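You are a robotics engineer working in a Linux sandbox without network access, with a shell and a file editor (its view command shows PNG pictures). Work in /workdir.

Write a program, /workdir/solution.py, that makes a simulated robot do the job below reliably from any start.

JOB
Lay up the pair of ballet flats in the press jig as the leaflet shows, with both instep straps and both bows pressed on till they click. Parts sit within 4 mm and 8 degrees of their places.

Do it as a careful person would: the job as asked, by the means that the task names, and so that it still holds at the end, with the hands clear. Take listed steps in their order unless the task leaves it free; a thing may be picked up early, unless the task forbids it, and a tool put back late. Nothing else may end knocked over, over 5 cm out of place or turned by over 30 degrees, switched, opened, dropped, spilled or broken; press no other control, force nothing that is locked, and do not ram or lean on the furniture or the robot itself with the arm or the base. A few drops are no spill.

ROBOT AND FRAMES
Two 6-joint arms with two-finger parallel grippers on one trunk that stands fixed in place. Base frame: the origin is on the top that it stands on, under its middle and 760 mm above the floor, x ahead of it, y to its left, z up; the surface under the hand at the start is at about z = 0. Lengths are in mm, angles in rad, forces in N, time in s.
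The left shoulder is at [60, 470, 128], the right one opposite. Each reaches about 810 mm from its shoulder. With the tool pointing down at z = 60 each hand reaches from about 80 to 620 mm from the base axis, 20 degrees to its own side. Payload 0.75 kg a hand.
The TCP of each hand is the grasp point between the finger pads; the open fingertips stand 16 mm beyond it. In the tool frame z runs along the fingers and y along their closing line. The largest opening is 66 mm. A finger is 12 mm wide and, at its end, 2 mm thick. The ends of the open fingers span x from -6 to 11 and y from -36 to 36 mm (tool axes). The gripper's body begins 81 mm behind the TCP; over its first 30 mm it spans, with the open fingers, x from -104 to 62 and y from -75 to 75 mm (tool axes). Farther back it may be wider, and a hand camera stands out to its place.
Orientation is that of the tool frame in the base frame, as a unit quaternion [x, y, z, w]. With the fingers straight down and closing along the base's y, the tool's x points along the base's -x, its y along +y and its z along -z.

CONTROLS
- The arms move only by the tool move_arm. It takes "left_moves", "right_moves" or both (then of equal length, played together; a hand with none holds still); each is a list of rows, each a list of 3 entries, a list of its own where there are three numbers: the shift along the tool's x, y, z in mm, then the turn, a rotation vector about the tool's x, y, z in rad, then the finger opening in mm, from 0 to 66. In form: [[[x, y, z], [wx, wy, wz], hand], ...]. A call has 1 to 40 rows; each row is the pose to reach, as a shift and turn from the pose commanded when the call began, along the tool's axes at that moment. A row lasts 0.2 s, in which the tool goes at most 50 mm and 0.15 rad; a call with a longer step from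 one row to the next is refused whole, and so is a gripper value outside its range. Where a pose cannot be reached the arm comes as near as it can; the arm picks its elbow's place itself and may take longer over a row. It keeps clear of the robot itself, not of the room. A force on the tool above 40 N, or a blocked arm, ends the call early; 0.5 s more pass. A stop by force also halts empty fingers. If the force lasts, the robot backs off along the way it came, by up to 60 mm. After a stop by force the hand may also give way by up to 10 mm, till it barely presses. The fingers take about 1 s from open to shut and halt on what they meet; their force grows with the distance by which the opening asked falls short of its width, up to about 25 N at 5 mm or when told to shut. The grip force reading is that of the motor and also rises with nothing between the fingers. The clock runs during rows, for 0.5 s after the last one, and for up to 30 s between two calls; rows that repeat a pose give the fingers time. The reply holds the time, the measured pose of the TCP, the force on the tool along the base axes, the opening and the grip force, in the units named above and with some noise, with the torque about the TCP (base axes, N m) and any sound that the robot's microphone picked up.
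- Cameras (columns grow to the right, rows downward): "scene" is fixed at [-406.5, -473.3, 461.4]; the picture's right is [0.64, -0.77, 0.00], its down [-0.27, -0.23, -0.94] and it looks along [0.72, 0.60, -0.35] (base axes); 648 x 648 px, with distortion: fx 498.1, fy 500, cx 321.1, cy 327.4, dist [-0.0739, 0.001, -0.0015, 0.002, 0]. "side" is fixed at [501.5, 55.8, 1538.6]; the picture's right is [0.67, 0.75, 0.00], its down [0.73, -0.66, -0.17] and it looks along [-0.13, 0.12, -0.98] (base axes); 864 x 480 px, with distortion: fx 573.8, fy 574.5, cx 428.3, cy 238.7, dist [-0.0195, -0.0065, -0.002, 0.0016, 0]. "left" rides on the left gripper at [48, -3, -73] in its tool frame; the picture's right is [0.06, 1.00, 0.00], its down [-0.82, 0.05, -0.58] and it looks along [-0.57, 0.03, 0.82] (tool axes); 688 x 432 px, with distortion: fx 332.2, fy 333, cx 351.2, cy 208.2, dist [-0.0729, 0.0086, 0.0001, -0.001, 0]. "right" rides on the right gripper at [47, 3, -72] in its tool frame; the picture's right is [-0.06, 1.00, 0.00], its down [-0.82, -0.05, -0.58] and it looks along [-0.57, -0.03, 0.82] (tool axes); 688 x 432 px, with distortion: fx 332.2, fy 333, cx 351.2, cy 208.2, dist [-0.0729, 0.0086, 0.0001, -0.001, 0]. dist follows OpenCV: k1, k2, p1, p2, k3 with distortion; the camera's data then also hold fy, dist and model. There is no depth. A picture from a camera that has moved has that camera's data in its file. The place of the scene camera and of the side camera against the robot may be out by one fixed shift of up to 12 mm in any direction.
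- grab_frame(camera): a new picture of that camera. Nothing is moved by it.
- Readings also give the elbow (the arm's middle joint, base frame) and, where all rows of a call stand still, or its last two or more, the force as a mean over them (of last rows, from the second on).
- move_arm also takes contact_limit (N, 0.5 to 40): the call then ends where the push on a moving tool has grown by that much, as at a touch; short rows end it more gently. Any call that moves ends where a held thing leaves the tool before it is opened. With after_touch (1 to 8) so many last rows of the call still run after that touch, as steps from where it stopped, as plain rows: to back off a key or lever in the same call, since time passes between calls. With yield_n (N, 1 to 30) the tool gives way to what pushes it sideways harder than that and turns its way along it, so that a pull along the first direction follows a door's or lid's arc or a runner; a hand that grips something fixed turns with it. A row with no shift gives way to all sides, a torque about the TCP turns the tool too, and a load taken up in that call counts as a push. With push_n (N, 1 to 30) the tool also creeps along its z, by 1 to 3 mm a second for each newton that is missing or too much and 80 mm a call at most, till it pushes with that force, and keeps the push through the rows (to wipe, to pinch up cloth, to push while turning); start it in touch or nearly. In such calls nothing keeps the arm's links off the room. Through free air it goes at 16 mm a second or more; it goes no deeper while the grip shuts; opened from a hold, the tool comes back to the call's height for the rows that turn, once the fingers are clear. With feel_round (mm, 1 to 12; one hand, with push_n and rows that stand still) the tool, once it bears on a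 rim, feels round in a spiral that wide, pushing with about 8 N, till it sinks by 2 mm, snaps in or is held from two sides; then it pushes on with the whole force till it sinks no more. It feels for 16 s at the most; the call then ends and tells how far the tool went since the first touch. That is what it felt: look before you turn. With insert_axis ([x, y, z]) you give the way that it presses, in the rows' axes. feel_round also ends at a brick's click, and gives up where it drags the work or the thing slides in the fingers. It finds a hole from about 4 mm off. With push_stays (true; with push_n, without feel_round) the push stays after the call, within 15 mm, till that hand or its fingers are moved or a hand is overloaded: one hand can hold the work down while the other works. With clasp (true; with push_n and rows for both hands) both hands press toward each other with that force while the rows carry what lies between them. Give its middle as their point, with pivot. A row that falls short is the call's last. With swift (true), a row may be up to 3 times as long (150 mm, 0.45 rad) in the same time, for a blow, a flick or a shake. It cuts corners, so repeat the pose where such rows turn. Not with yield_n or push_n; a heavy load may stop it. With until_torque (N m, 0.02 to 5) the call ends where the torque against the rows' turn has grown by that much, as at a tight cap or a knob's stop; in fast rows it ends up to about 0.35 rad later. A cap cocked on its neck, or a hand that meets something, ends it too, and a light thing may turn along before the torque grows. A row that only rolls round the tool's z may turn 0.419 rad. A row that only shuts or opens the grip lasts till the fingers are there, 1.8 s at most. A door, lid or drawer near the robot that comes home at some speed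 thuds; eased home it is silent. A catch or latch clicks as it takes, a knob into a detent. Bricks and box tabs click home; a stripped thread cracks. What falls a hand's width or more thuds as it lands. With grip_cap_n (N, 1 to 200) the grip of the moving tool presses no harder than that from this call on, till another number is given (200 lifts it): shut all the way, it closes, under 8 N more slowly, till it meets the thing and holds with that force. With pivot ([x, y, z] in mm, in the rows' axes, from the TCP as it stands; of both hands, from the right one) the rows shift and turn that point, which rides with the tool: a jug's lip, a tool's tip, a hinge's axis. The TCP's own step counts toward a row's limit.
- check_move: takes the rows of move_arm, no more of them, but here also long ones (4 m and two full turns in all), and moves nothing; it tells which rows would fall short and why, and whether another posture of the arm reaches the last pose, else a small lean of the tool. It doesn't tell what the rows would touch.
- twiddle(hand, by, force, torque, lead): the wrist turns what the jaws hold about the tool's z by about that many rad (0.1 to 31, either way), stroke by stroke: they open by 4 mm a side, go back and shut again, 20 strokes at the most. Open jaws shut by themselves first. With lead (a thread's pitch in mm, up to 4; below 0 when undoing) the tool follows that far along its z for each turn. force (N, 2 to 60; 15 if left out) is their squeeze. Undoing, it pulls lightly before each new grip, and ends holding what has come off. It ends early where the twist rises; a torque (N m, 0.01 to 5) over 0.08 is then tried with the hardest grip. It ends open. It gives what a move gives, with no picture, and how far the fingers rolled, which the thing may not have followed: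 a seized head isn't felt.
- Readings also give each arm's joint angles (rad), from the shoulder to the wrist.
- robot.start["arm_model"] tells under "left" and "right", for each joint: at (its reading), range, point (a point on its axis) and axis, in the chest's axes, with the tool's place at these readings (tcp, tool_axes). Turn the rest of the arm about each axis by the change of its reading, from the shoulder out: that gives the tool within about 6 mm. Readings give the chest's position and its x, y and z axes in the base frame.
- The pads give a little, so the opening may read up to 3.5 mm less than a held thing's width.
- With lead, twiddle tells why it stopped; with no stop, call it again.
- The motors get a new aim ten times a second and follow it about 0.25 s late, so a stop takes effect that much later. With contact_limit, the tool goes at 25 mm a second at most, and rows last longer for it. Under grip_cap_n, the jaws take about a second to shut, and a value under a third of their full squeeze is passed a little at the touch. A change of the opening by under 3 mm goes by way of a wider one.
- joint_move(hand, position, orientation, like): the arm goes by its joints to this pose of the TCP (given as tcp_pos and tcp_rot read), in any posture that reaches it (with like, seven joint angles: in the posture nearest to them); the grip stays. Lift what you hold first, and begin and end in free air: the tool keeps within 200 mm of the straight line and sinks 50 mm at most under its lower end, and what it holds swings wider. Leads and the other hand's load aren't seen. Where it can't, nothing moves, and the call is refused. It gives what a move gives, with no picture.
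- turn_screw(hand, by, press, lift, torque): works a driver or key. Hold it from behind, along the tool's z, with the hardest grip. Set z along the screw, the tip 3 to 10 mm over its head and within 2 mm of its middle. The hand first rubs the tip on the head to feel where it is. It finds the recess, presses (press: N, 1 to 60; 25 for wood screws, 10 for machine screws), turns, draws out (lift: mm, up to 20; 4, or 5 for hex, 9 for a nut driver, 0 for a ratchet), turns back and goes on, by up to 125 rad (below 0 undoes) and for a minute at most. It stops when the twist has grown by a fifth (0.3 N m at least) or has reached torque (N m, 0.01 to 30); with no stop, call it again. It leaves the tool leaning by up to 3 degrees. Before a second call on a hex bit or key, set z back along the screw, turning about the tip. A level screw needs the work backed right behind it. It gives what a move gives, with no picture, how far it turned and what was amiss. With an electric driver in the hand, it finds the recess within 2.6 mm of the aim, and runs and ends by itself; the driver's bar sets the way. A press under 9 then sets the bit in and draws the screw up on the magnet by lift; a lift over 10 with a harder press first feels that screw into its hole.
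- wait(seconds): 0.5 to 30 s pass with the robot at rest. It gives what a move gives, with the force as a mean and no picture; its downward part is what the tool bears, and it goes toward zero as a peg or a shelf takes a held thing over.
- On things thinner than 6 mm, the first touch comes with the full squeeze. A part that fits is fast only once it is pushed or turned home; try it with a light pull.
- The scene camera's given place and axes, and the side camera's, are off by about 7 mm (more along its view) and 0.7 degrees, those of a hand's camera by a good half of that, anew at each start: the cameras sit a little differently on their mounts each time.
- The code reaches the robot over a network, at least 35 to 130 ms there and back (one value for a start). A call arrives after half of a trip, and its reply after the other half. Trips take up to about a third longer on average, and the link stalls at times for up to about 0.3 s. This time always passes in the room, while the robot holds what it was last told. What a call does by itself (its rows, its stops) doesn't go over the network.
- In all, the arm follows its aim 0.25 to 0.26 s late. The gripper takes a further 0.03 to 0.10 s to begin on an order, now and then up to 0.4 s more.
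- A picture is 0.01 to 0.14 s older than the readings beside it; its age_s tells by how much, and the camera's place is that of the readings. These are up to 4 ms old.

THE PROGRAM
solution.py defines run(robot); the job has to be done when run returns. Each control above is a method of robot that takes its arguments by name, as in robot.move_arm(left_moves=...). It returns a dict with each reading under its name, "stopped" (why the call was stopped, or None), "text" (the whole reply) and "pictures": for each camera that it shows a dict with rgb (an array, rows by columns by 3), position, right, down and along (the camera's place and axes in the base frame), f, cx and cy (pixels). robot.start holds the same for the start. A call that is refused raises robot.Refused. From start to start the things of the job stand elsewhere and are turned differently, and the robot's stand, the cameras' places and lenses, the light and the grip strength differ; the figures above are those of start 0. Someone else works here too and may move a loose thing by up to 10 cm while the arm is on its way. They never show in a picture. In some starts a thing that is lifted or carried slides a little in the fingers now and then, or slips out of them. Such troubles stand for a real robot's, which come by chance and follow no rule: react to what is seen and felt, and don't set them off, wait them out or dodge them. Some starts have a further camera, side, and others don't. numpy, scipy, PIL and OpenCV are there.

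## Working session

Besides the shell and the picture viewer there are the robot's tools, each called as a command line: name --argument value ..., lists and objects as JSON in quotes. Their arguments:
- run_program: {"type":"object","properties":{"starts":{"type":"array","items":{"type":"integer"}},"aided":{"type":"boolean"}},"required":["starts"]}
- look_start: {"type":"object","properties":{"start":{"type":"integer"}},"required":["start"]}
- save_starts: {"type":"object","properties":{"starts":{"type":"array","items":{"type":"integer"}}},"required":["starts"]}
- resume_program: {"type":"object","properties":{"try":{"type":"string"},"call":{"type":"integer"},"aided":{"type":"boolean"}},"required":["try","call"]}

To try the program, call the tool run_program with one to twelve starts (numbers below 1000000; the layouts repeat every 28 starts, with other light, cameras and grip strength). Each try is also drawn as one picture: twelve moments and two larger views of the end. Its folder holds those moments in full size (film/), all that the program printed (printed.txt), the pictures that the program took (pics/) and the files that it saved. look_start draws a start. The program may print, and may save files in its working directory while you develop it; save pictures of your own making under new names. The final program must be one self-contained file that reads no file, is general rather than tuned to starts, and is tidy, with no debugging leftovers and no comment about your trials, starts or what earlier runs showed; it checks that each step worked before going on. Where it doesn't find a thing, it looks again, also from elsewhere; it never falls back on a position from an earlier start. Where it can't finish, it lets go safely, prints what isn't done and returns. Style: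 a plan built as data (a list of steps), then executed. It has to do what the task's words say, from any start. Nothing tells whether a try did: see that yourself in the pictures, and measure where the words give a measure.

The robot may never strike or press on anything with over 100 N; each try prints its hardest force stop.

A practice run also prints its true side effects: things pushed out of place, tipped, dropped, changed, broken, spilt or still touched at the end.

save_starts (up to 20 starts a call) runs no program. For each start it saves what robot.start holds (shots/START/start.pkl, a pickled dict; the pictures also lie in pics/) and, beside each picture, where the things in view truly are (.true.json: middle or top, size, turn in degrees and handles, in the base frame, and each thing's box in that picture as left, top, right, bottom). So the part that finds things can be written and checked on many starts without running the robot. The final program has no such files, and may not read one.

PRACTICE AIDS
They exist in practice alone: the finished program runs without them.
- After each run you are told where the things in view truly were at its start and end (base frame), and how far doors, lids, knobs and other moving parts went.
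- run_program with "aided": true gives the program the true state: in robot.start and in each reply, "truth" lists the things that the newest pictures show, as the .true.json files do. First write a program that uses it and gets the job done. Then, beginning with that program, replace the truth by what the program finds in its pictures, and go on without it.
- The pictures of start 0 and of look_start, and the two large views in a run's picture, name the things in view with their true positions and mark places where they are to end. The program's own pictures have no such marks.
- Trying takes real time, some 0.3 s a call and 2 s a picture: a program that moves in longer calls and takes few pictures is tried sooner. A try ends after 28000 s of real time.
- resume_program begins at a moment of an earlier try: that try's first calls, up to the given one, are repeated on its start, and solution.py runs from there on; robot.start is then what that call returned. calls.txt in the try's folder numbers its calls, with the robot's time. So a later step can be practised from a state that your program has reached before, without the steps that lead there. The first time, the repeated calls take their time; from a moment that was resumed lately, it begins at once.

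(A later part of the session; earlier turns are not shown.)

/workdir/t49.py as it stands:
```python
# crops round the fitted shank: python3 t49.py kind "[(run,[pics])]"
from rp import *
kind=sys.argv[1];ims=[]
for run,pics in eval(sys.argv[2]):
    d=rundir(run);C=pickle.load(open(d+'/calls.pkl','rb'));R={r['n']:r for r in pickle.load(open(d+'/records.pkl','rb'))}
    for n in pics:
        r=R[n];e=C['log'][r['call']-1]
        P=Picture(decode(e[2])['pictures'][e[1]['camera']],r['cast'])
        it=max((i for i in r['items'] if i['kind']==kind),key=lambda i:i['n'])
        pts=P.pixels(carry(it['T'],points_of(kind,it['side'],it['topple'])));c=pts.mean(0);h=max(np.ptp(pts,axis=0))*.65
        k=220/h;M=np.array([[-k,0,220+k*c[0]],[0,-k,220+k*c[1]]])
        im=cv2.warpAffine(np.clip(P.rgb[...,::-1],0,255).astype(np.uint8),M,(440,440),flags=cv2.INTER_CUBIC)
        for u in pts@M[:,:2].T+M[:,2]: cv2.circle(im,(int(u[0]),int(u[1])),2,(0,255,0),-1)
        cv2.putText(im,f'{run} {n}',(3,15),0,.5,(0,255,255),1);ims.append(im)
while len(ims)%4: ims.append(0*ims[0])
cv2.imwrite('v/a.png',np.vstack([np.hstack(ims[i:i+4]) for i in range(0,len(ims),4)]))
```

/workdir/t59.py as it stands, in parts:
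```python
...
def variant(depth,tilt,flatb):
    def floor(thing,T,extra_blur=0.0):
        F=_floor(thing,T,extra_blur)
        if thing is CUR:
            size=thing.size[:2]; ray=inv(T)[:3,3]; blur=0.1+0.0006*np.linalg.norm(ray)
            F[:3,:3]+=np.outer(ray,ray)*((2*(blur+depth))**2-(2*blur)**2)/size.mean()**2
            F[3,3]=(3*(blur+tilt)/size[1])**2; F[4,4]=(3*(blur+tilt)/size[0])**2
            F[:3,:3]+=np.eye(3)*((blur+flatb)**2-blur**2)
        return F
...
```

```bash
cd /workdir && (timeout 570 python3 t59.py sits_a.pkl,sits_b.pkl "[(0,0,0),(0.4,0,0),(0.4,0.15,0)]" > o1.txt & timeout 570 python3 t59.py sits_a.pkl,sits_b.pkl "[(0.2,0.2,0.2),(0.8,0,0),(0.5,0.5,0.5)]" > o2.txt; wait); cat o1.txt o2.txt
```

```text
(0, 0, 0) ('heel', False) 70 across [0.9 1.7 3. ] high [1.  1.8 5.4] fail 6
(0, 0, 0) ('heel', True) 8 across [1.1 1.5 1.8] high [1.8 4.1 4.5] fail 2
(0.4, 0, 0) ('heel', False) 70 across [0.9 1.3 2.8] high [0.7 1.3 3.6] fail 4
(0.4, 0, 0) ('heel', True) 8 across [1.3 1.7 2.1] high [1.6 3.1 3.9] fail 2
(0.4, 0.15, 0) ('heel', False) 70 across [0.9 1.3 2.9] high [0.7 1.2 3.1] fail 4
(0.4, 0.15, 0) ('heel', True) 8 across [1.3 1.6 2. ] high [1.5 2.2 2.6] fail 1
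(0.2, 0.2, 0.2) ('heel', False) 70 across [0.9 1.3 1.8] high [0.7 1.  3. ] fail 1
(0.2, 0.2, 0.2) ('heel', True) 8 across [1.2 1.5 1.5] high [1.2 1.6 1.8] fail 0
(0.8, 0, 0) ('heel', False) 70 across [1.  1.5 3. ] high [0.7 1.4 2.6] fail 3
(0.8, 0, 0) ('heel', True) 8 across [1.3 1.8 2.2] high [1.6 2.8 3.7] fail 3
(0.5, 0.5, 0.5) ('heel', False) 70 across [0.8 1.2 1.8] high [0.4 0.7 1. ] fail 0
(0.5, 0.5, 0.5) ('heel', True) 8 across [1.2 1.4 1.5] high [0.7 1.  1. ] fail 0
```

```bash
cd /workdir && (timeout 570 python3 t59.py sits_c.pkl,sits_d.pkl "[(0,0,0),(0.4,0,0)]" > o1.txt & timeout 570 python3 t59.py sits_c.pkl,sits_d.pkl "[(0.2,0.2,0.2),(0.1,0.1,0.1)]" > o2.txt; wait); cat o1.txt o2.txt; grep -h "sits .* False" runs/02[789]_*/log.txt runs/030*/log.txt runs/038*/log.txt | grep -v heel | cut -c1-90
```

```text
(0, 0, 0) ('gel', False) 41 across [0.6 0.9 1.1] high [0.2 0.5 1.1] fail 0
(0, 0, 0) ('insole', False) 44 across [0.7 1.2 1.6] high [1.2 1.4 1.5] fail 0
(0, 0, 0) ('sole', False) 66 across [0.8 1.1 1.8] high [0.2 0.7 3.9] fail 2
(0, 0, 0) ('sole', True) 3 across [2.1 2.2 2.2] high [5.7 6.7 6.9] fail 3
(0.4, 0, 0) ('gel', False) 41 across [0.6 1.  1.3] high [0.2 0.7 3. ] fail 1
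(0.4, 0, 0) ('insole', False) 44 across [0.7 1.1 1.6] high [1.2 1.4 1.6] fail 0
(0.4, 0, 0) ('sole', False) 66 across [0.8 1.1 1.9] high [0.3 0.8 3.8] fail 2
(0.4, 0, 0) ('sole', True) 3 across [2.1 2.2 2.2] high [5.8 6.6 6.9] fail 3
(0.2, 0.2, 0.2) ('gel', False) 41 across [0.5 1.  2. ] high [0.2 0.7 2.8] fail 1
(0.2, 0.2, 0.2) ('insole', False) 44 across [0.7 1.1 1.3] high [0.9 1.1 1.1] fail 0
(0.2, 0.2, 0.2) ('sole', False) 66 across [0.7 1.1 2. ] high [0.3 0.8 3.6] fail 2
(0.2, 0.2, 0.2) ('sole', True) 3 across [2.1 2.2 2.2] high [5.6 6.3 6.5] fail 3
(0.1, 0.1, 0.1) ('gel', False) 41 across [0.6 0.9 1.1] high [0.2 0.6 1. ] fail 0
(0.1, 0.1, 0.1) ('insole', False) 44 across [0.7 1.1 1.3] high [1.1 1.2 2.7] fail 1
(0.1, 0.1, 0.1) ('sole', False) 66 across [0.7 1.1 2. ] high [0.3 0.7 3.7] fail 2
(0.1, 0.1, 0.1) ('sole', True) 3 across [2.2 2.2 2.2] high [5.6 6.4 6.7] fail 3
   sits cushion False 5 1.0 2.4 TRUE [360.0, -52.0, 23.0] 1.0 tilt 0
   sits upper False 5 13.9 4.9 TRUE [319.0, 56.0, 53.0] 5.0 tilt 4
   sits upper False 5 20.4 4.9 TRUE [313.0, 60.0, 54.0] 6.0 tilt 0
   sits strap False 5 563.0 32.7 TRUE [255.0, 611.0, 35.0] -39.0 tilt 0
   sits upper False 5 17.9 3.9 TRUE [315.0, 58.0, 54.0] 4.0 tilt 0
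   sits sole False 5 2.0 7.3 TRUE [318.0, 151.0, 28.0] 0.0 tilt 2
   sits sole False 5 2.0 7.6 TRUE [318.0, 151.0, 28.0] 0.0 tilt 2
   sits shank False 5 1.2 1.4 TRUE [299.0, 151.0, 23.0] 180.0 tilt 0
   sits shank False 5 3.1 3.5 TRUE [253.0, -50.0, 25.0] 1.0 tilt 4
   sits shank False 5 3.1 3.6 TRUE [253.0, -50.0, 25.0] 1.0 tilt 4
   sits shank False 5 1.6 3.7 TRUE [300.0, 51.0, 23.0] -1.0 tilt 0
   sits shank False 5 1.2 2.7 TRUE [300.0, 51.0, 23.0] -1.0 tilt 0
   sits shank False 5 0.9 0.3 TRUE [300.0, 48.0, 23.0] 179.0 tilt 0
   sits sole False 5 1.1 4.1 TRUE [319.0, 102.0, 27.0] 0.0 tilt 1
   sits sole False 5 1.0 4.1 TRUE [319.0, 102.0, 27.0] 0.0 tilt 1
   sits sole False 5 1.6 6.7 TRUE [319.0, 49.0, 28.0] 0.0 tilt 2
   sits sole False 5 1.3 6.8 TRUE [319.0, 49.0, 28.0] 0.0 tilt 2
   sits sole False 5 1.8 6.7 TRUE [319.0, 47.0, 28.0] 0.0 tilt 2
   sits sole False 5 1.7 7.0 TRUE [319.0, 47.0, 28.0] 0.0 tilt 2
   sits sole False 5 1.8 6.9 TRUE [319.0, 47.0, 28.0] 0.0 tilt 2
   sits sole False 5 1.8 7.0 TRUE [319.0, 47.0, 28.0] 0.0 tilt 2
   sits sole False 5 1.9 6.9 TRUE [320.0, 47.0, 28.0] 0.0 tilt 2
   sits sole False 5 1.8 7.1 TRUE [320.0, 47.0, 28.0] 0.0 tilt 2
   sits sole False 5 1.5 6.9 TRUE [319.0, 48.0, 28.0] 0.0 tilt 2
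   sits sole False 5 1.5 7.1 TRUE [319.0, 48.0, 28.0] 0.0 tilt 2
   sits sole False 5 1.6 6.8 TRUE [318.0, 47.0, 28.0] 0.0 tilt 2
   sits sole False 5 1.6 7.0 TRUE [318.0, 47.0, 28.0] 0.0 tilt 2
   sits sole False 5 2.2 6.9 TRUE [320.0, 47.0, 28.0] 0.0 tilt 2
   sits sole False 5 2.1 7.1 TRUE [320.0, 47.0, 28.0] 0.0 tilt 2
   sits sole False 5 2.4 6.8 TRUE [320.0, 47.0, 28.0] 0.0 tilt 2
   sits sole False 5 2.4 7.0 TRUE [320.0, 47.0, 28.0] 0.0 tilt 2
   sits sole False 5 1.8 7.2 TRUE [319.0, 47.0, 28.0] 0.0 tilt 2
   sits sole False 5 1.8 7.3 TRUE [319.0, 47.0, 28.0] 0.0 tilt 2
   sits sole False 5 1.7 7.3 TRUE [319.0, 47.0, 28.0] 0.0 tilt 3
   sits sole False 5 1.7 7.5 TRUE [319.0, 47.0, 28.0] 0.0 tilt 3
   sits sole False 5 1.6 7.3 TRUE [320.0, 48.0, 28.0] 0.0 tilt 2
   sits sole False 5 1.6 7.5 TRUE [320.0, 48.0, 28.0] 0.0 tilt 2
   sits sole False 5 1.4 7.1 TRUE [319.0, 48.0, 28.0] 0.0 tilt 2
   sits sole False 5 1.7 4.2 TRUE [319.0, -51.0, 27.0] 0.0 tilt 1
   sits sole False 5 1.7 4.5 TRUE [319.0, -51.0, 27.0] 0.0 tilt 1
   sits sole False 5 1.7 4.9 TRUE [319.0, -1.0, 27.0] 0.0 tilt 2
   sits sole False 5 1.7 4.9 TRUE [319.0, -1.0, 27.0] 0.0 tilt 2
   sits shank False 5 1.5 2.6 TRUE [299.0, -50.0, 23.0] 180.0 tilt 180
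   sits shank False 5 1.3 3.5 TRUE [299.0, -50.0, 23.0] 180.0 tilt 180
   sits shank False 5 1.3 3.5 TRUE [299.0, -50.0, 23.0] 180.0 tilt 180
   sits insole False 5 0.7 4.5 TRUE [319.0, 152.0, 27.0] 0.0 tilt 0
   sits insole False 5 0.7 4.6 TRUE [319.0, 152.0, 27.0] 0.0 tilt 0
   sits insole False 5 1.1 5.4 TRUE [319.0, 153.0, 27.0] 0.0 tilt 0
   sits insole False 5 0.6 3.6 TRUE [319.0, 153.0, 28.0] 1.0 tilt 1
   sits insole False 5 1.2 3.3 TRUE [319.0, 153.0, 27.0] 0.0 tilt 0
   sits sole False 5 0.8 -0.1 TRUE [309.0, 20.0, 25.0] 26.0 tilt 0
```

```bash
cd /workdir && grep -n "STEP\|sits\|DROP\|^lay\|TRUE\|RELAY" runs/038_start93/log.txt | cut -c1-150 | sed -n 20,90p
```

```text
132:   TRUE heel [249.0, 48.0, 18.0] yaw -90.0 tilt 3 [10.0, 26.0] est [253.1  52.9  11.5] -0.3 0.6
133:STEP sole 1 call 291 real 372 cpu 55
165:   sits sole True 2 0.9 1.2 TRUE [319.0, 151.0, 25.0] 0.0 tilt 0
166:   TRUE sole [319.0, 151.0, 25.0] yaw -90.0 tilt 0 [18.0, 32.0] est [322.2 154.8  18.1] -0.0 0.7
167:STEP sole -1 call 355 real 422 cpu 57
178:   DROP sole way [296. -46.  71.]
179:lay right sole: dropped on purpose
189:   SEARCH sole 4 views cpu 10: sole-1 top() [321.3 -47.5  46.6] yaw -8 lean 4 q0.88 TRUE [318.0, -51.0, 47.0] -7.0 tilt 4
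210:   sits sole True 2 1.0 0.5 TRUE [319.0, 47.0, 25.0] 0.0 tilt 0
211:   TRUE sole [319.0, 47.0, 25.0] yaw -90.0 tilt 0 [18.0, 32.0] est [322.1  51.   18. ] -0.1 0.5
212:STEP shank 1 call 429 real 492 cpu 69
222:   DROP shank lift [374. 566.  55.]
223:lay left shank: dropped on purpose
233:   SEARCH shank 4 views cpu 3: shank+1 top() [376.3 565.3  16.3] yaw 7 lean 0 q0.92 TRUE [373.0, 562.0, 17.0] 7.0 tilt 0
254:   sits shank True 3 0.9 1.4 TRUE [299.0, 151.0, 23.0] 0.0 tilt 0
255:   TRUE shank [299.0, 151.0, 23.0] yaw -90.0 tilt 0 [21.0, 25.0] est [303.3 154.1  21.9] -0.4 2.3
256:STEP shank -1 call 500 real 546 cpu 75
266:   DROP shank way [ 330. -226.   96.]
267:lay right shank: dropped on purpose
277:   SEARCH shank 4 views cpu 6: shank+1 top() [ 325.7 -230.8    6.6] yaw -166 lean 31 q0.78 TRUE [323.0, -234.0, 5.0] 15.0 tilt 15
297:   sits shank True 2 2.3 0.8 TRUE [299.0, 48.0, 23.0] 0.0 tilt 0
298:   TRUE shank [299.0, 48.0, 23.0] yaw -90.0 tilt 0 [21.0, 25.0] est [303.8  50.2  21.5] -179.3 0.3
299:STEP cushion 1 call 570 real 608 cpu 83
318:   sits cushion True 2 1.2 1.2 TRUE [359.0, 151.0, 23.0] 0.0 tilt 0
319:   TRUE cushion [359.0, 151.0, 23.0] yaw -90.0 tilt 0 [21.0, 25.0] est [363.9 153.7  21.6] 0.1 2.4
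320:STEP cushion -1 call 603 real 632 cpu 85
350:   sits cushion True 2 1.1 1.0 TRUE [360.0, 49.0, 23.0] 180.0 tilt 0
351:   TRUE cushion [360.0, 49.0, 23.0] yaw 90.0 tilt 0 [21.0, 25.0] est [364.8  53.2  21.9] -179.6 0.6
352:STEP insole 1 call 663 real 674 cpu 88
388:   sits insole True 2 0.2 1.0 TRUE [319.0, 152.0, 27.0] 0.0 tilt 0
389:   TRUE insole [319.0, 152.0, 27.0] yaw -90.0 tilt 0 [25.0, 28.0] est [323.4 154.3  25.2] 0.3 0.8
390:STEP insole -1 call 740 real 726 cpu 90
415:   sits insole True 2 1.3 1.1 TRUE [320.0, 49.0, 27.0] 0.0 tilt 0
416:   TRUE insole [320.0, 49.0, 27.0] yaw -90.0 tilt 0 [25.0, 28.0] est [324.6  52.1  25.5] 0.5 1.8
417:STEP gel 1 call 790 real 759 cpu 92
427:   DROP gel lift [240. 554.  55.]
428:lay left gel: dropped on purpose
438:   SEARCH gel 4 views cpu 4: gel+1 top() [279.2 557.2  14. ] yaw 6 lean 22 q0.94 TRUE [276.0, 554.0, 14.0] 6.0 tilt 157
459:   sits gel True 2 0.8 1.6 TRUE [250.0, 152.0, 28.0] 0.0 tilt 180
460:   TRUE gel [250.0, 152.0, 28.0] yaw -90.0 tilt 180 [25.0, 31.0] est [255.8 154.3  26.3] 0.1 2.1
461:STEP gel -1 call 861 real 808 cpu 97
471:   DROP gel lift [ 400. -355.   56.]
472:lay right gel: dropped on purpose
482:   SEARCH gel 4 views cpu 4: gel+1 top() [ 400.6 -354.8   14.4] yaw 177 lean 0 q0.96 TRUE [392.0, -358.0, 18.0] -4.0 tilt 0
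503:   sits gel True 2 0.9 1.1 TRUE [251.0, 49.0, 28.0] 180.0 tilt 0
504:   TRUE gel [251.0, 49.0, 28.0] yaw 90.0 tilt 0 [25.0, 31.0] est [256.8  51.   26.2] 0.4 1.4
505:STEP upper 1 call 930 real 859 cpu 103
515:   DROP upper way [193. 130.  77.]
516:lay left upper: dropped on purpose
528:   SEARCH upper 5 views cpu 13: upper+1 top() [214.2 109.3  41.6] yaw -45 lean 13 q0.80 TRUE [209.0, 107.0, 42.0] -46.0 tilt 13
529:   RELAY upper+1 top() [214.2 109.3  41.6] yaw -45 lean 13 q0.80
556:STEP check:sole 1 call 1013 real 943 cpu 120
560:   sits sole True 3 1.4 2.5 TRUE [319.0, 152.0, 25.0] 0.0 tilt 0
561:STEP check:sole -1 call 1022 real 951 cpu 121
564:   sits sole True 2 1.4 2.6 TRUE [319.0, 49.0, 25.0] 0.0 tilt 0
565:STEP check:insole 1 call 1028 real 956 cpu 121
571:   sits insole False 5 0.7 4.5 TRUE [319.0, 152.0, 27.0] 0.0 tilt 0
573:STEP insole 1 call 1043 real 970 cpu 123
579:   sits insole False 5 0.7 4.6 TRUE [319.0, 152.0, 27.0] 0.0 tilt 0
580:   RELAY insole+1 top() [323.8 154.4  26.8] yaw 0 lean 2 q0.96
590:lay left insole: the fingers shut to 1 mm on the insole
598:   sits insole False 5 1.1 5.4 TRUE [319.0, 153.0, 27.0] 0.0 tilt 0
599:   RELAY insole+1 top() [323.8 155.3  26.8] yaw 0 lean 2 q0.96
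609:lay left insole: the fingers shut to 1 mm on the insole
616:   sits insole False 5 0.6 3.6 TRUE [319.0, 153.0, 28.0] 1.0 tilt 1
617:   RELAY insole+1 top() [323.4 155.1  28. ] yaw 1 lean 1 q0.96
626:lay left insole: the fingers shut to 1 mm on the insole
636:   SEARCH insole 4 views cpu 8: insole+1 top() [323.8 155.5  27.9] yaw 1 lean 0 q0.93 TRUE [319.0, 153.0, 27.0] 0.0 tilt 0
642:   sits insole False 5 1.2 3.3 TRUE [319.0, 153.0, 27.0] 0.0 tilt 0
643:   RELAY insole+1 top() [323.7 155.3  27.5] yaw 1 lean 1 q0.93
653:lay left insole: the fingers shut to 34 mm on the insole
```

```bash
cd /workdir && sed -n 529,700p runs/038_start93/log.txt | grep -v "approach\|^     c" | cut -c1-190; python3 t49.py insole "[('038_start93',[$(sed -n 566,570p runs/038_start93/log.txt | grep -o 'pic[0-9]*' | tr -d 'pic' | tr '\n' ',')])]"
```

```text
   RELAY upper+1 top() [214.2 109.3  41.6] yaw -45 lean 13 q0.80
     hold left cost 0.8 [-34.0, 1.3, 10.0, 22.0, 0.0, 42.2, 12.0] lean 6
   pic186 c972 make_out<reach_for jig:0.76/81/7/7 sole:0.76/89/3/3 insole:0.95/58/2/2 upper:0.76/169/1/1 sole:0.68/46/0/0 upper:0.67/245/1/1
   pic187 c976 make_out<reach_for jig:0.73/132/6/6 sole:0.68/87/4/4 insole:0.90/81/3/3 upper:0.83/179/2/2 insole:0.91/55/1/1 upper:0.85/270/5/5
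   pic188 c984 look_with_load<pick jig:0.62/121/4/4 sole:0.76/67/1/1 insole:0.93/87/1/1 upper:0.88/65/1/1 gel:0.98/22/3/3 upper*:0.82/307/1/1
   pic189 c987 look_with_load<bring_near jig:0.78/28/0/0 sole:0.85/23/0/0 gel:0.93/14/0/0 upper*:0.82/310/1/1
   pic190 c991 look_with_load<line_up upper*:0.83/318/0/0
   pic191 c994 look_with_load<put upper*:0.80/318/2/2
   pic192 c1000 look_with_load<line_up upper*:0.83/320/0/0
   pic193 c1009 look_with_load<put upper*:0.81/317/2/2
   THEN check left sole; check right sole; check left insole; check right insole; check left gel; check right gel; lay left upper
STEP check:sole 1 call 1013 real 943 cpu 120
   pic194 c1016 look_closely<looks_round jig:0.89/131/2/2 insole:0.98/196/0/0 insole:0.90/97/1/1 sole:0.84/84/2/2 gel:0.94/72/6/6 sole:0.89/125/1/1
   pic195 c1019 look_closely<looks_round jig:0.57/129/6/6 sole:0.82/111/5/5 insole:0.97/114/4/4 insole:0.95/122/3/3 upper:0.78/178/0/0 sole:0.83/99/3/97
   pic196 c1022 look_closely<looks_round jig:0.81/130/4/4 insole:0.95/180/3/40 insole:0.98/110/2/2 sole:0.87/85/1/1 gel:0.80/67/6/6 sole:0.88/110/8/53
   sits sole True 3 1.4 2.5 TRUE [319.0, 152.0, 25.0] 0.0 tilt 0
STEP check:sole -1 call 1022 real 951 cpu 121
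   pic197 c1025 look_closely<looks_round jig:0.78/144/2/2 insole:0.94/223/2/2 upper:0.76/186/1/1 sole:0.70/61/4/4 insole:0.93/122/1/1 sole:0.88/114/1/1
   pic198 c1028 look_closely<looks_round jig:0.90/102/2/2 insole:0.95/105/3/3 sole:0.92/94/2/2 upper:0.75/275/1/1 insole:0.98/115/1/1 sole:0.76/92/1/35
   sits sole True 2 1.4 2.6 TRUE [319.0, 49.0, 25.0] 0.0 tilt 0
STEP check:insole 1 call 1028 real 956 cpu 121
   pic199 c1031 look_closely<looks_round jig:0.57/123/8/8 sole:0.82/111/7/7 insole:0.98/114/2/2 sole:0.73/100/1/1 upper:0.77/187/0/0 insole:0.97/176/5/65
   pic200 c1034 look_closely<looks_round jig:0.88/144/1/1 sole:0.90/145/3/3 sole:0.82/89/3/3 insole:0.90/105/1/1 gel:0.94/73/6/6 insole:0.97/210/4/4
   pic201 c1037 look_closely<looks_round jig:0.83/129/7/7 sole:0.74/97/2/2 insole:0.96/77/4/4 sole:0.76/77/2/2 strap:0.85/104/1/1 insole:0.98/224/1/1
   pic202 c1040 look_closely<looks_round jig:0.72/144/2/2 sole:0.88/110/2/2 insole:0.99/108/2/2 sole:0.90/76/1/1 gel:0.80/67/4/4 insole:0.94/145/3/3
   pic203 c1043 look_closely<looks_round sole:0.78/106/3/3 jig:0.76/115/2/2 sole:0.79/65/2/2 insole:0.98/66/2/2 upper:0.73/109/0/0 insole:0.95/216/4/4
   sits insole False 5 0.7 4.5 TRUE [319.0, 152.0, 27.0] 0.0 tilt 0
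   THEN lay left insole
STEP insole 1 call 1043 real 970 cpu 123
   pic204 c1046 look_closely<looks_round jig:0.58/135/3/3 sole:0.78/111/2/2 insole:0.97/114/1/1 sole:0.81/81/1/1 upper:0.78/183/0/0 insole:0.96/178/2/2
   pic205 c1049 look_closely<looks_round jig:0.88/150/1/1 sole:0.88/152/3/3 insole:0.90/109/1/1 sole:0.84/86/3/3 cushion:0.00/0/0/0 insole:0.97/207/1/1
   pic206 c1052 look_closely<looks_round jig:0.84/125/6/6 sole:0.75/119/2/2 insole:0.95/78/4/4 sole:0.76/79/1/1 cushion:0.00/0/0/0 insole:0.98/224/2/2
   pic207 c1055 look_closely<looks_round jig:0.75/138/3/3 sole:0.87/112/2/2 insole:0.99/111/2/2 sole:0.86/71/1/1 cushion:0.00/0/0/0 insole:0.94/154/4/4
   pic208 c1058 look_closely<looks_round sole:0.75/123/2/2 jig:0.74/116/3/3 sole:0.79/65/1/1 insole:0.98/66/1/1 upper:0.75/103/0/0 insole:0.96/218/2/2
   sits insole False 5 0.7 4.6 TRUE [319.0, 152.0, 27.0] 0.0 tilt 0
   RELAY insole+1 top() [323.8 154.4  26.8] yaw 0 lean 2 q0.96
     hold left cost 26.5 [-25.0, 1.8, 6.0, 1.5, 0.0, 43.1, 6.5] lean 16
   pic209 c1061 make_out<reach_for jig:0.79/149/4/4 sole:0.76/121/3/3 insole:0.86/127/6/6 sole:0.77/68/1/1 cushion:0.00/0/0/0 insole:0.96/212/2/2
   pic210 c1065 make_out<reach_for sole:0.86/160/5/5 jig:0.87/115/4/4 shank:0.00/0/0/0 cushion:0.00/0/0/0 sole:0.90/47/1/1 insole:0.98/189/6/6
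lay left insole: the fingers shut to 1 mm on the insole
   pic211 c1076 look_closely<looks_round jig:0.85/148/2/2 sole:0.88/151/9/9 insole:0.84/111/7/7 sole:0.77/83/5/5 cushion:0.00/0/0/0 insole:0.96/217/1/1
   pic212 c1079 look_closely<looks_round jig:0.54/134/2/2 sole:0.80/111/1/1 insole:0.98/114/1/1 sole:0.56/123/10/10 upper:0.78/183/0/0 insole:0.94/183/3/3
   pic213 c1082 look_closely<looks_round jig:0.74/141/3/3 sole:0.88/106/1/47 insole:0.98/108/2/2 sole:0.85/81/1/1 cushion:0.00/0/0/0 insole:0.95/133/1/1
   pic214 c1085 look_closely<looks_round jig:0.81/122/6/6 sole:0.75/100/5/5 insole:0.94/78/4/4 sole:0.75/78/1/1 cushion:0.00/0/0/0 insole:0.96/224/2/2
   pic215 c1088 look_closely<looks_round sole:0.78/99/3/3 jig:0.82/101/2/2 sole:0.81/65/1/1 insole:0.99/64/0/0 upper:0.77/101/0/0 insole:0.91/233/2/2
   sits insole False 5 1.1 5.4 TRUE [319.0, 153.0, 27.0] 0.0 tilt 0
   RELAY insole+1 top() [323.8 155.3  26.8] yaw 0 lean 2 q0.96
     hold left cost 35.9 [66.0, -1.8, 6.7, 1.5, -0.0, 56.5, 12.0] lean 36
   pic216 c1091 make_out<reach_for sole:0.57/41/2/2 insole:0.93/37/0/0 sole:0.73/63/1/1 cushion:0.00/0/0/0 upper:0.83/39/0/0 insole:0.96/37/1/1
   pic217 c1095 make_out<reach_for sole:0.80/62/1/44 insole:0.94/26/0/0 sole:0.75/75/1/1 cushion:0.00/0/0/0 bow:0.85/62/1/1 insole:0.95/43/2/2
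lay left insole: the fingers shut to 1 mm on the insole
   pic218 c1105 look_closely<looks_round jig:0.87/145/1/1 sole:0.86/120/6/6 insole:0.89/122/9/9 sole:0.83/84/2/2 cushion:0.00/0/0/0 insole:0.95/213/1/1
   pic219 c1108 look_closely<looks_round jig:0.58/133/4/4 sole:0.79/111/1/1 insole:0.98/113/1/1 sole:0.66/101/1/1 upper:0.76/188/0/0 insole:0.93/185/4/4
   pic220 c1111 look_closely<looks_round jig:0.74/136/2/2 sole:0.82/116/9/9 insole:0.99/109/2/2 sole:0.90/76/1/1 cushion:0.00/0/0/0 insole:0.92/153/2/2
   pic221 c1114 look_closely<looks_round jig:0.85/120/9/9 sole:0.76/105/2/2 insole:0.93/81/4/4 sole:0.75/81/1/1 cushion:0.00/0/0/0 insole:0.97/232/3/3
   pic222 c1117 look_closely<looks_round sole:0.77/101/1/1 jig:0.73/117/3/3 sole:0.80/62/2/2 insole:0.98/65/2/2 upper:0.77/104/0/0 insole:0.94/225/3/3
   sits insole False 5 0.6 3.6 TRUE [319.0, 153.0, 28.0] 1.0 tilt 1
   RELAY insole+1 top() [323.4 155.1  28. ] yaw 1 lean 1 q0.96
     hold left cost 25.7 [-25.0, 1.8, 5.1, 1.5, 0.0, 43.1, 6.5] lean 17
   pic223 c1120 make_out<reach_for jig:0.91/92/3/3 sole:0.82/70/1/1 upper:0.76/134/1/1 sole:0.80/76/1/1 insole:0.96/121/6/6 insole:0.97/132/1/1
   pic224 c1124 make_out<reach_for jig:0.94/102/1/1 sole:0.90/78/5/5 upper:0.68/120/1/1 shank:0.00/0/0/0 sole:0.86/73/2/2 insole:0.95/84/1/1
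lay left insole: the fingers shut to 1 mm on the insole
   LOST insole [324. 155.  27.]
     strays 1 insole+1 top() [323.8 155.5  27. ] yaw 1 lean 3 q0.89; insole+1 top(-33, 0) [323.6 158.4  36.2] yaw 1 lean 5 q0.56; insole+1 top(0, 180) [327.4 160.5  25.7] yaw -179 lean 14 q0
   pic225 c1134 search<search jig:0.83/122/3/3 sole:0.50/130/4/4 sole:0.82/99/2/2 insole:0.93/87/1/1 upper:0.74/103/1/1
   pic226 c1137 look_closely<looks_round jig:0.55/133/2/2 sole:0.81/111/1/1 insole:0.97/114/1/1 sole:0.41/113/3/3 upper:0.75/184/0/0
   pic227 c1140 look_closely<looks_round jig:0.87/153/1/1 sole:0.54/129/8/8 insole:0.90/94/1/1 sole:0.83/86/3/3 cushion:0.02/22/0/0
     strays 3 insole+1 top() [323.5 155.6  27.2] yaw 1 lean 3 q0.91; insole+1 top() [323.8 155.5  27. ] yaw 1 lean 2 q0.91; insole+1 top() [323.7 155.3  27.1] yaw 0 lean 3 q0.91; insole+1 to
   pic228 c1143 look_closely<looks_round jig:0.84/122/5/5 sole:0.39/125/4/4 insole:0.95/79/6/6 sole:0.77/80/2/2 cushion:0.00/71/0/0
   SEARCH insole 4 views cpu 8: insole+1 top() [323.8 155.5  27.9] yaw 1 lean 0 q0.93 TRUE [319.0, 153.0, 27.0] 0.0 tilt 0
   pic229 c1146 look_closely<looks_round jig:0.57/133/2/2 sole:0.82/111/1/1 insole:0.98/114/0/0 sole:0.64/88/2/2 upper:0.77/182/0/0 insole:0.92/157/8/8
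   pic230 c1149 look_closely<looks_round jig:0.87/157/1/1 sole:0.81/128/8/8 sole:0.82/85/5/5 insole:0.88/122/9/9 cushion:0.00/0/0/0 insole:0.93/230/2/2
   pic231 c1152 look_closely<looks_round jig:0.85/123/7/7 sole:0.63/107/5/5 insole:0.95/79/4/4 sole:0.73/80/1/1 cushion:0.00/0/0/0 insole:0.95/240/3/3
   pic232 c1155 look_closely<looks_round jig:0.76/144/3/3 sole:0.75/108/6/6 insole:0.98/110/2/2 sole:0.89/73/1/1 cushion:0.00/0/0/0 insole:0.90/198/10/10
   pic233 c1158 look_closely<looks_round sole:0.75/101/4/4 jig:0.72/110/3/3 sole:0.76/64/1/1 insole:0.98/65/1/1 upper:0.75/106/0/0 insole:0.89/231/10/10
   sits insole False 5 1.2 3.3 TRUE [319.0, 153.0, 27.0] 0.0 tilt 0
   RELAY insole+1 top() [323.7 155.3  27.5] yaw 1 lean 1 q0.93
     hold left cost 15.9 [-62.0, 0.0, 3.2, 1.5, 0.0, 44.3, 6.5] lean 8
   pic234 c1161 make_out<reach_for jig:0.76/149/6/6 sole:0.75/119/5/5 sole:0.85/67/2/2 insole:0.84/92/1/1 shank:0.00/0/0/0 insole:0.92/181/3/3
   pic235 c1165 make_out<reach_for jig:0.90/159/3/3 sole:0.78/123/5/5 sole:0.65/91/3/3 insole:0.87/65/1/1 gel:0.92/86/2/82 insole:0.92/223/3/3
lay left insole: the fingers shut to 34 mm on the insole
   pic236 c1178 look_closely<looks_round jig:0.89/149/1/1 sole:0.84/121/5/5 insole:0.80/139/8/8 sole:0.80/84/3/3 cushion:0.00/0/0/0 insole:0.94/197/0/0
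   pic237 c1181 look_closely<looks_round jig:0.62/121/9/9 sole:0.84/111/3/3 insole:0.97/113/3/3 sole:0.73/122/3/3 upper:0.75/180/1/1 insole:0.97/148/2/2
   pic238 c1184 look_closely<looks_round jig:0.77/143/2/2 sole:0.66/110/7/7 insole:0.98/99/2/2 sole:0.85/73/1/1 cushion:0.00/0/0/0 insole:0.90/220/4/31
   sits insole True 3 1.6 1.5 TRUE [319.0, 154.0, 27.0] 0.0 tilt 0
   TRUE insole [319.0, 154.0, 27.0] yaw -90.0 tilt 0 [25.0, 28.0] est [323.9 155.7  25.5] 0.6 2.4
STEP check:insole -1 call 1184 real 1112 cpu 146
   pic239 c1187 look_closely<looks_round jig:0.81/137/1/1 sole:0.84/132/1/1 upper:0.80/193/1/1 sole:0.81/50/3/3 insole:0.86/126/1/1 insole:0.95/222/1/1
   pic240 c1190 look_closely<looks_round jig:0.92/108/2/2 sole:0.76/96/5/5 upper:0.73/279/2/2 sole:0.68/78/1/1 insole:0.91/119/3/3 insole:0.95/153/6/6
   sits insole True 2 0.6 2.0 TRUE [319.0, 49.0, 27.0] 0.0 tilt 0
STEP check:gel 1 call 1190 real 1117 cpu 146
   pic241 c1193 look_closely<looks_round jig:0.76/174/2/2 sole:0.73/133/11/11 insole:0.93/149/6/6 sole:0.77/60/2/2 insole:0.95/68/0/0 gel:0.86/78/4/4
   pic242 c1196 look_closely<looks_round jig:0.89/163/1/1 sole:0.80/108/2/2 insole:0.91/211/7/7 sole:0.78/67/1/1 insole:0.93/62/1/1 gel:0.83/76/8/8
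   sits gel True 2 1.2 2.4 TRUE [251.0, 153.0, 28.0] 1.0 tilt 180
STEP check:gel -1 call 1196 real 1121 cpu 147
   pic243 c1199 look_closely<looks_round jig:0.84/177/2/2 sole:0.84/118/1/1 insole:0.94/220/2/2 upper:0.81/178/1/1 sole:0.77/87/4/4 gel:0.91/77/1/1
   pic244 c1202 look_closely<looks_round sole:0.82/140/1/1 insole:0.90/220/3/3 jig:0.95/118/3/3 upper:0.81/152/0/0 tray:0.99/68/0/0 gel:0.88/69/2/2
   sits gel True 2 0.6 0.4 TRUE [251.0, 49.0, 28.0] 180.0 tilt 0
STEP upper 1 call 1202 real 1126 cpu 147
     hold left cost 0.0 [-34.0, 1.3, 10.0, 22.0, 0.0, 42.2, 12.0] lean 0
   pic245 c1205 make_out<reach_for sole:0.73/106/3/3 insole:0.99/52/0/0 jig:0.67/60/0/0 insole:0.99/18/0/0 sole:0.78/37/0/0 upper:0.71/243/2/2
   pic246 c1209 make_out<reach_for jig:0.76/52/1/1 sole:0.70/75/3/3 insole:0.98/28/0/0 gel:0.89/35/1/1 strap:0.94/50/0/0 upper:0.78/274/1/1
   pic247 c1217 look_with_load<pick strap:0.94/44/1/1 gel:0.86/14/1/1 upper*:0.79/292/0/0
   pic248 c1220 look_with_load<bring_near jig:0.89/104/1/1 sole:0.82/126/2/2 insole:0.94/213/1/1 sole:0.81/73/1/1 insole:0.90/134/12/12 upper*:0.76/290/2/2
   pic249 c1224 look_with_load<line_up sole:0.86/38/2/2 insole:0.83/126/1/1 jig:0.84/68/3/3 sole:0.75/76/3/3 insole:0.93/71/1/1 upper*:0.74/286/2/2
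   pic250 c1242 look_with_load<put sole:0.51/20/0/0 insole:0.35/30/0/0 jig:0.89/80/2/2 sole:0.75/67/3/3 insole:0.88/49/2/2 upper*:0.73/295/1/1
   pic251 c1249 look_closely<looks_round jig:0.90/141/2/2 sole:0.62/87/1/1 insole:0.58/13/0/0 insole:0.82/132/6/6 sole:0.77/84/1/1 upper:0.72/262/2/2
   pic252 c1252 look_closely<looks_round jig:0.64/115/6/6 sole:0.81/112/3/3 sole:0.83/70/2/2 insole:0.96/109/2/2 insole:0.38/85/0/0 upper:0.83/281/8/8
   sits upper True 2 1.3 0.8 TRUE [319.0, 154.0, 50.0] 0.0 tilt 0
   TRUE upper [319.0, 154.0, 50.0] yaw -90.0 tilt 0 [28.0, 73.0] est [323.2 155.8  27.7] 0.6 0.6
```

View /workdir/v/a.png

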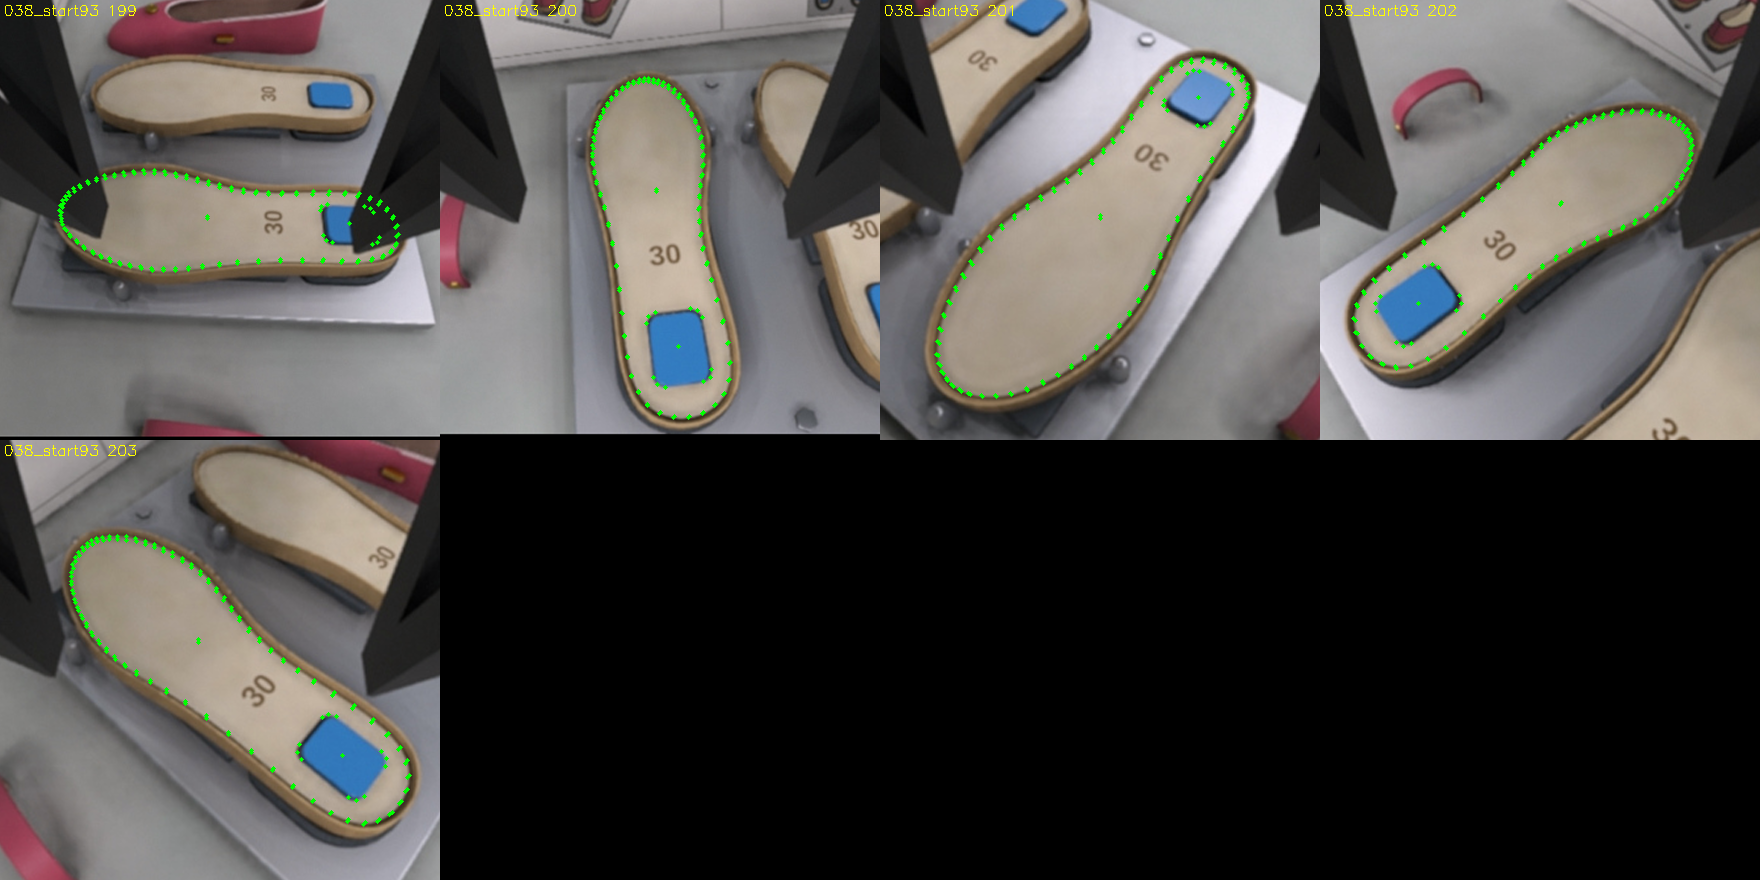

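```bash
cd /workdir && sed -e 's/        if thing is CUR:/        if thing is CUR and sys._getframe(1).f_code.co_name=="take_in":/' t59.py > t60.py && (timeout 570 python3 t60.py sits_a.pkl,sits_b.pkl "[(0.2,0.2,0.2),(0.3,0.3,0.3)]" > o1.txt & timeout 570 python3 t59.py sits_a.pkl,sits_b.pkl "[(0.3,0.3,0.3),(0.25,0.25,0.25)]" > o2.txt; wait); cat o1.txt o2.txt
```

```text
(0.2, 0.2, 0.2) ('heel', False) 70 across [0.8 1.5 2.8] high [0.6 1.5 3.1] fail 6
(0.2, 0.2, 0.2) ('heel', True) 8 across [1.2 1.6 2.1] high [1.2 2.1 3.7] fail 1
(0.3, 0.3, 0.3) ('heel', False) 70 across [0.8 1.2 2.7] high [0.5 1.1 2.4] fail 4
(0.3, 0.3, 0.3) ('heel', True) 8 across [1.3 1.7 2.1] high [1.1 2.6 3.2] fail 2
(0.3, 0.3, 0.3) ('heel', False) 70 across [0.8 1.1 1.8] high [0.6 0.9 1.1] fail 0
(0.3, 0.3, 0.3) ('heel', True) 8 across [1.3 1.5 1.5] high [0.9 1.4 1.6] fail 0
(0.25, 0.25, 0.25) ('heel', False) 70 across [0.9 1.2 1.8] high [0.6 1.  2.5] fail 1
(0.25, 0.25, 0.25) ('heel', True) 8 across [1.2 1.5 1.5] high [1.1 1.5 1.8] fail 0
```

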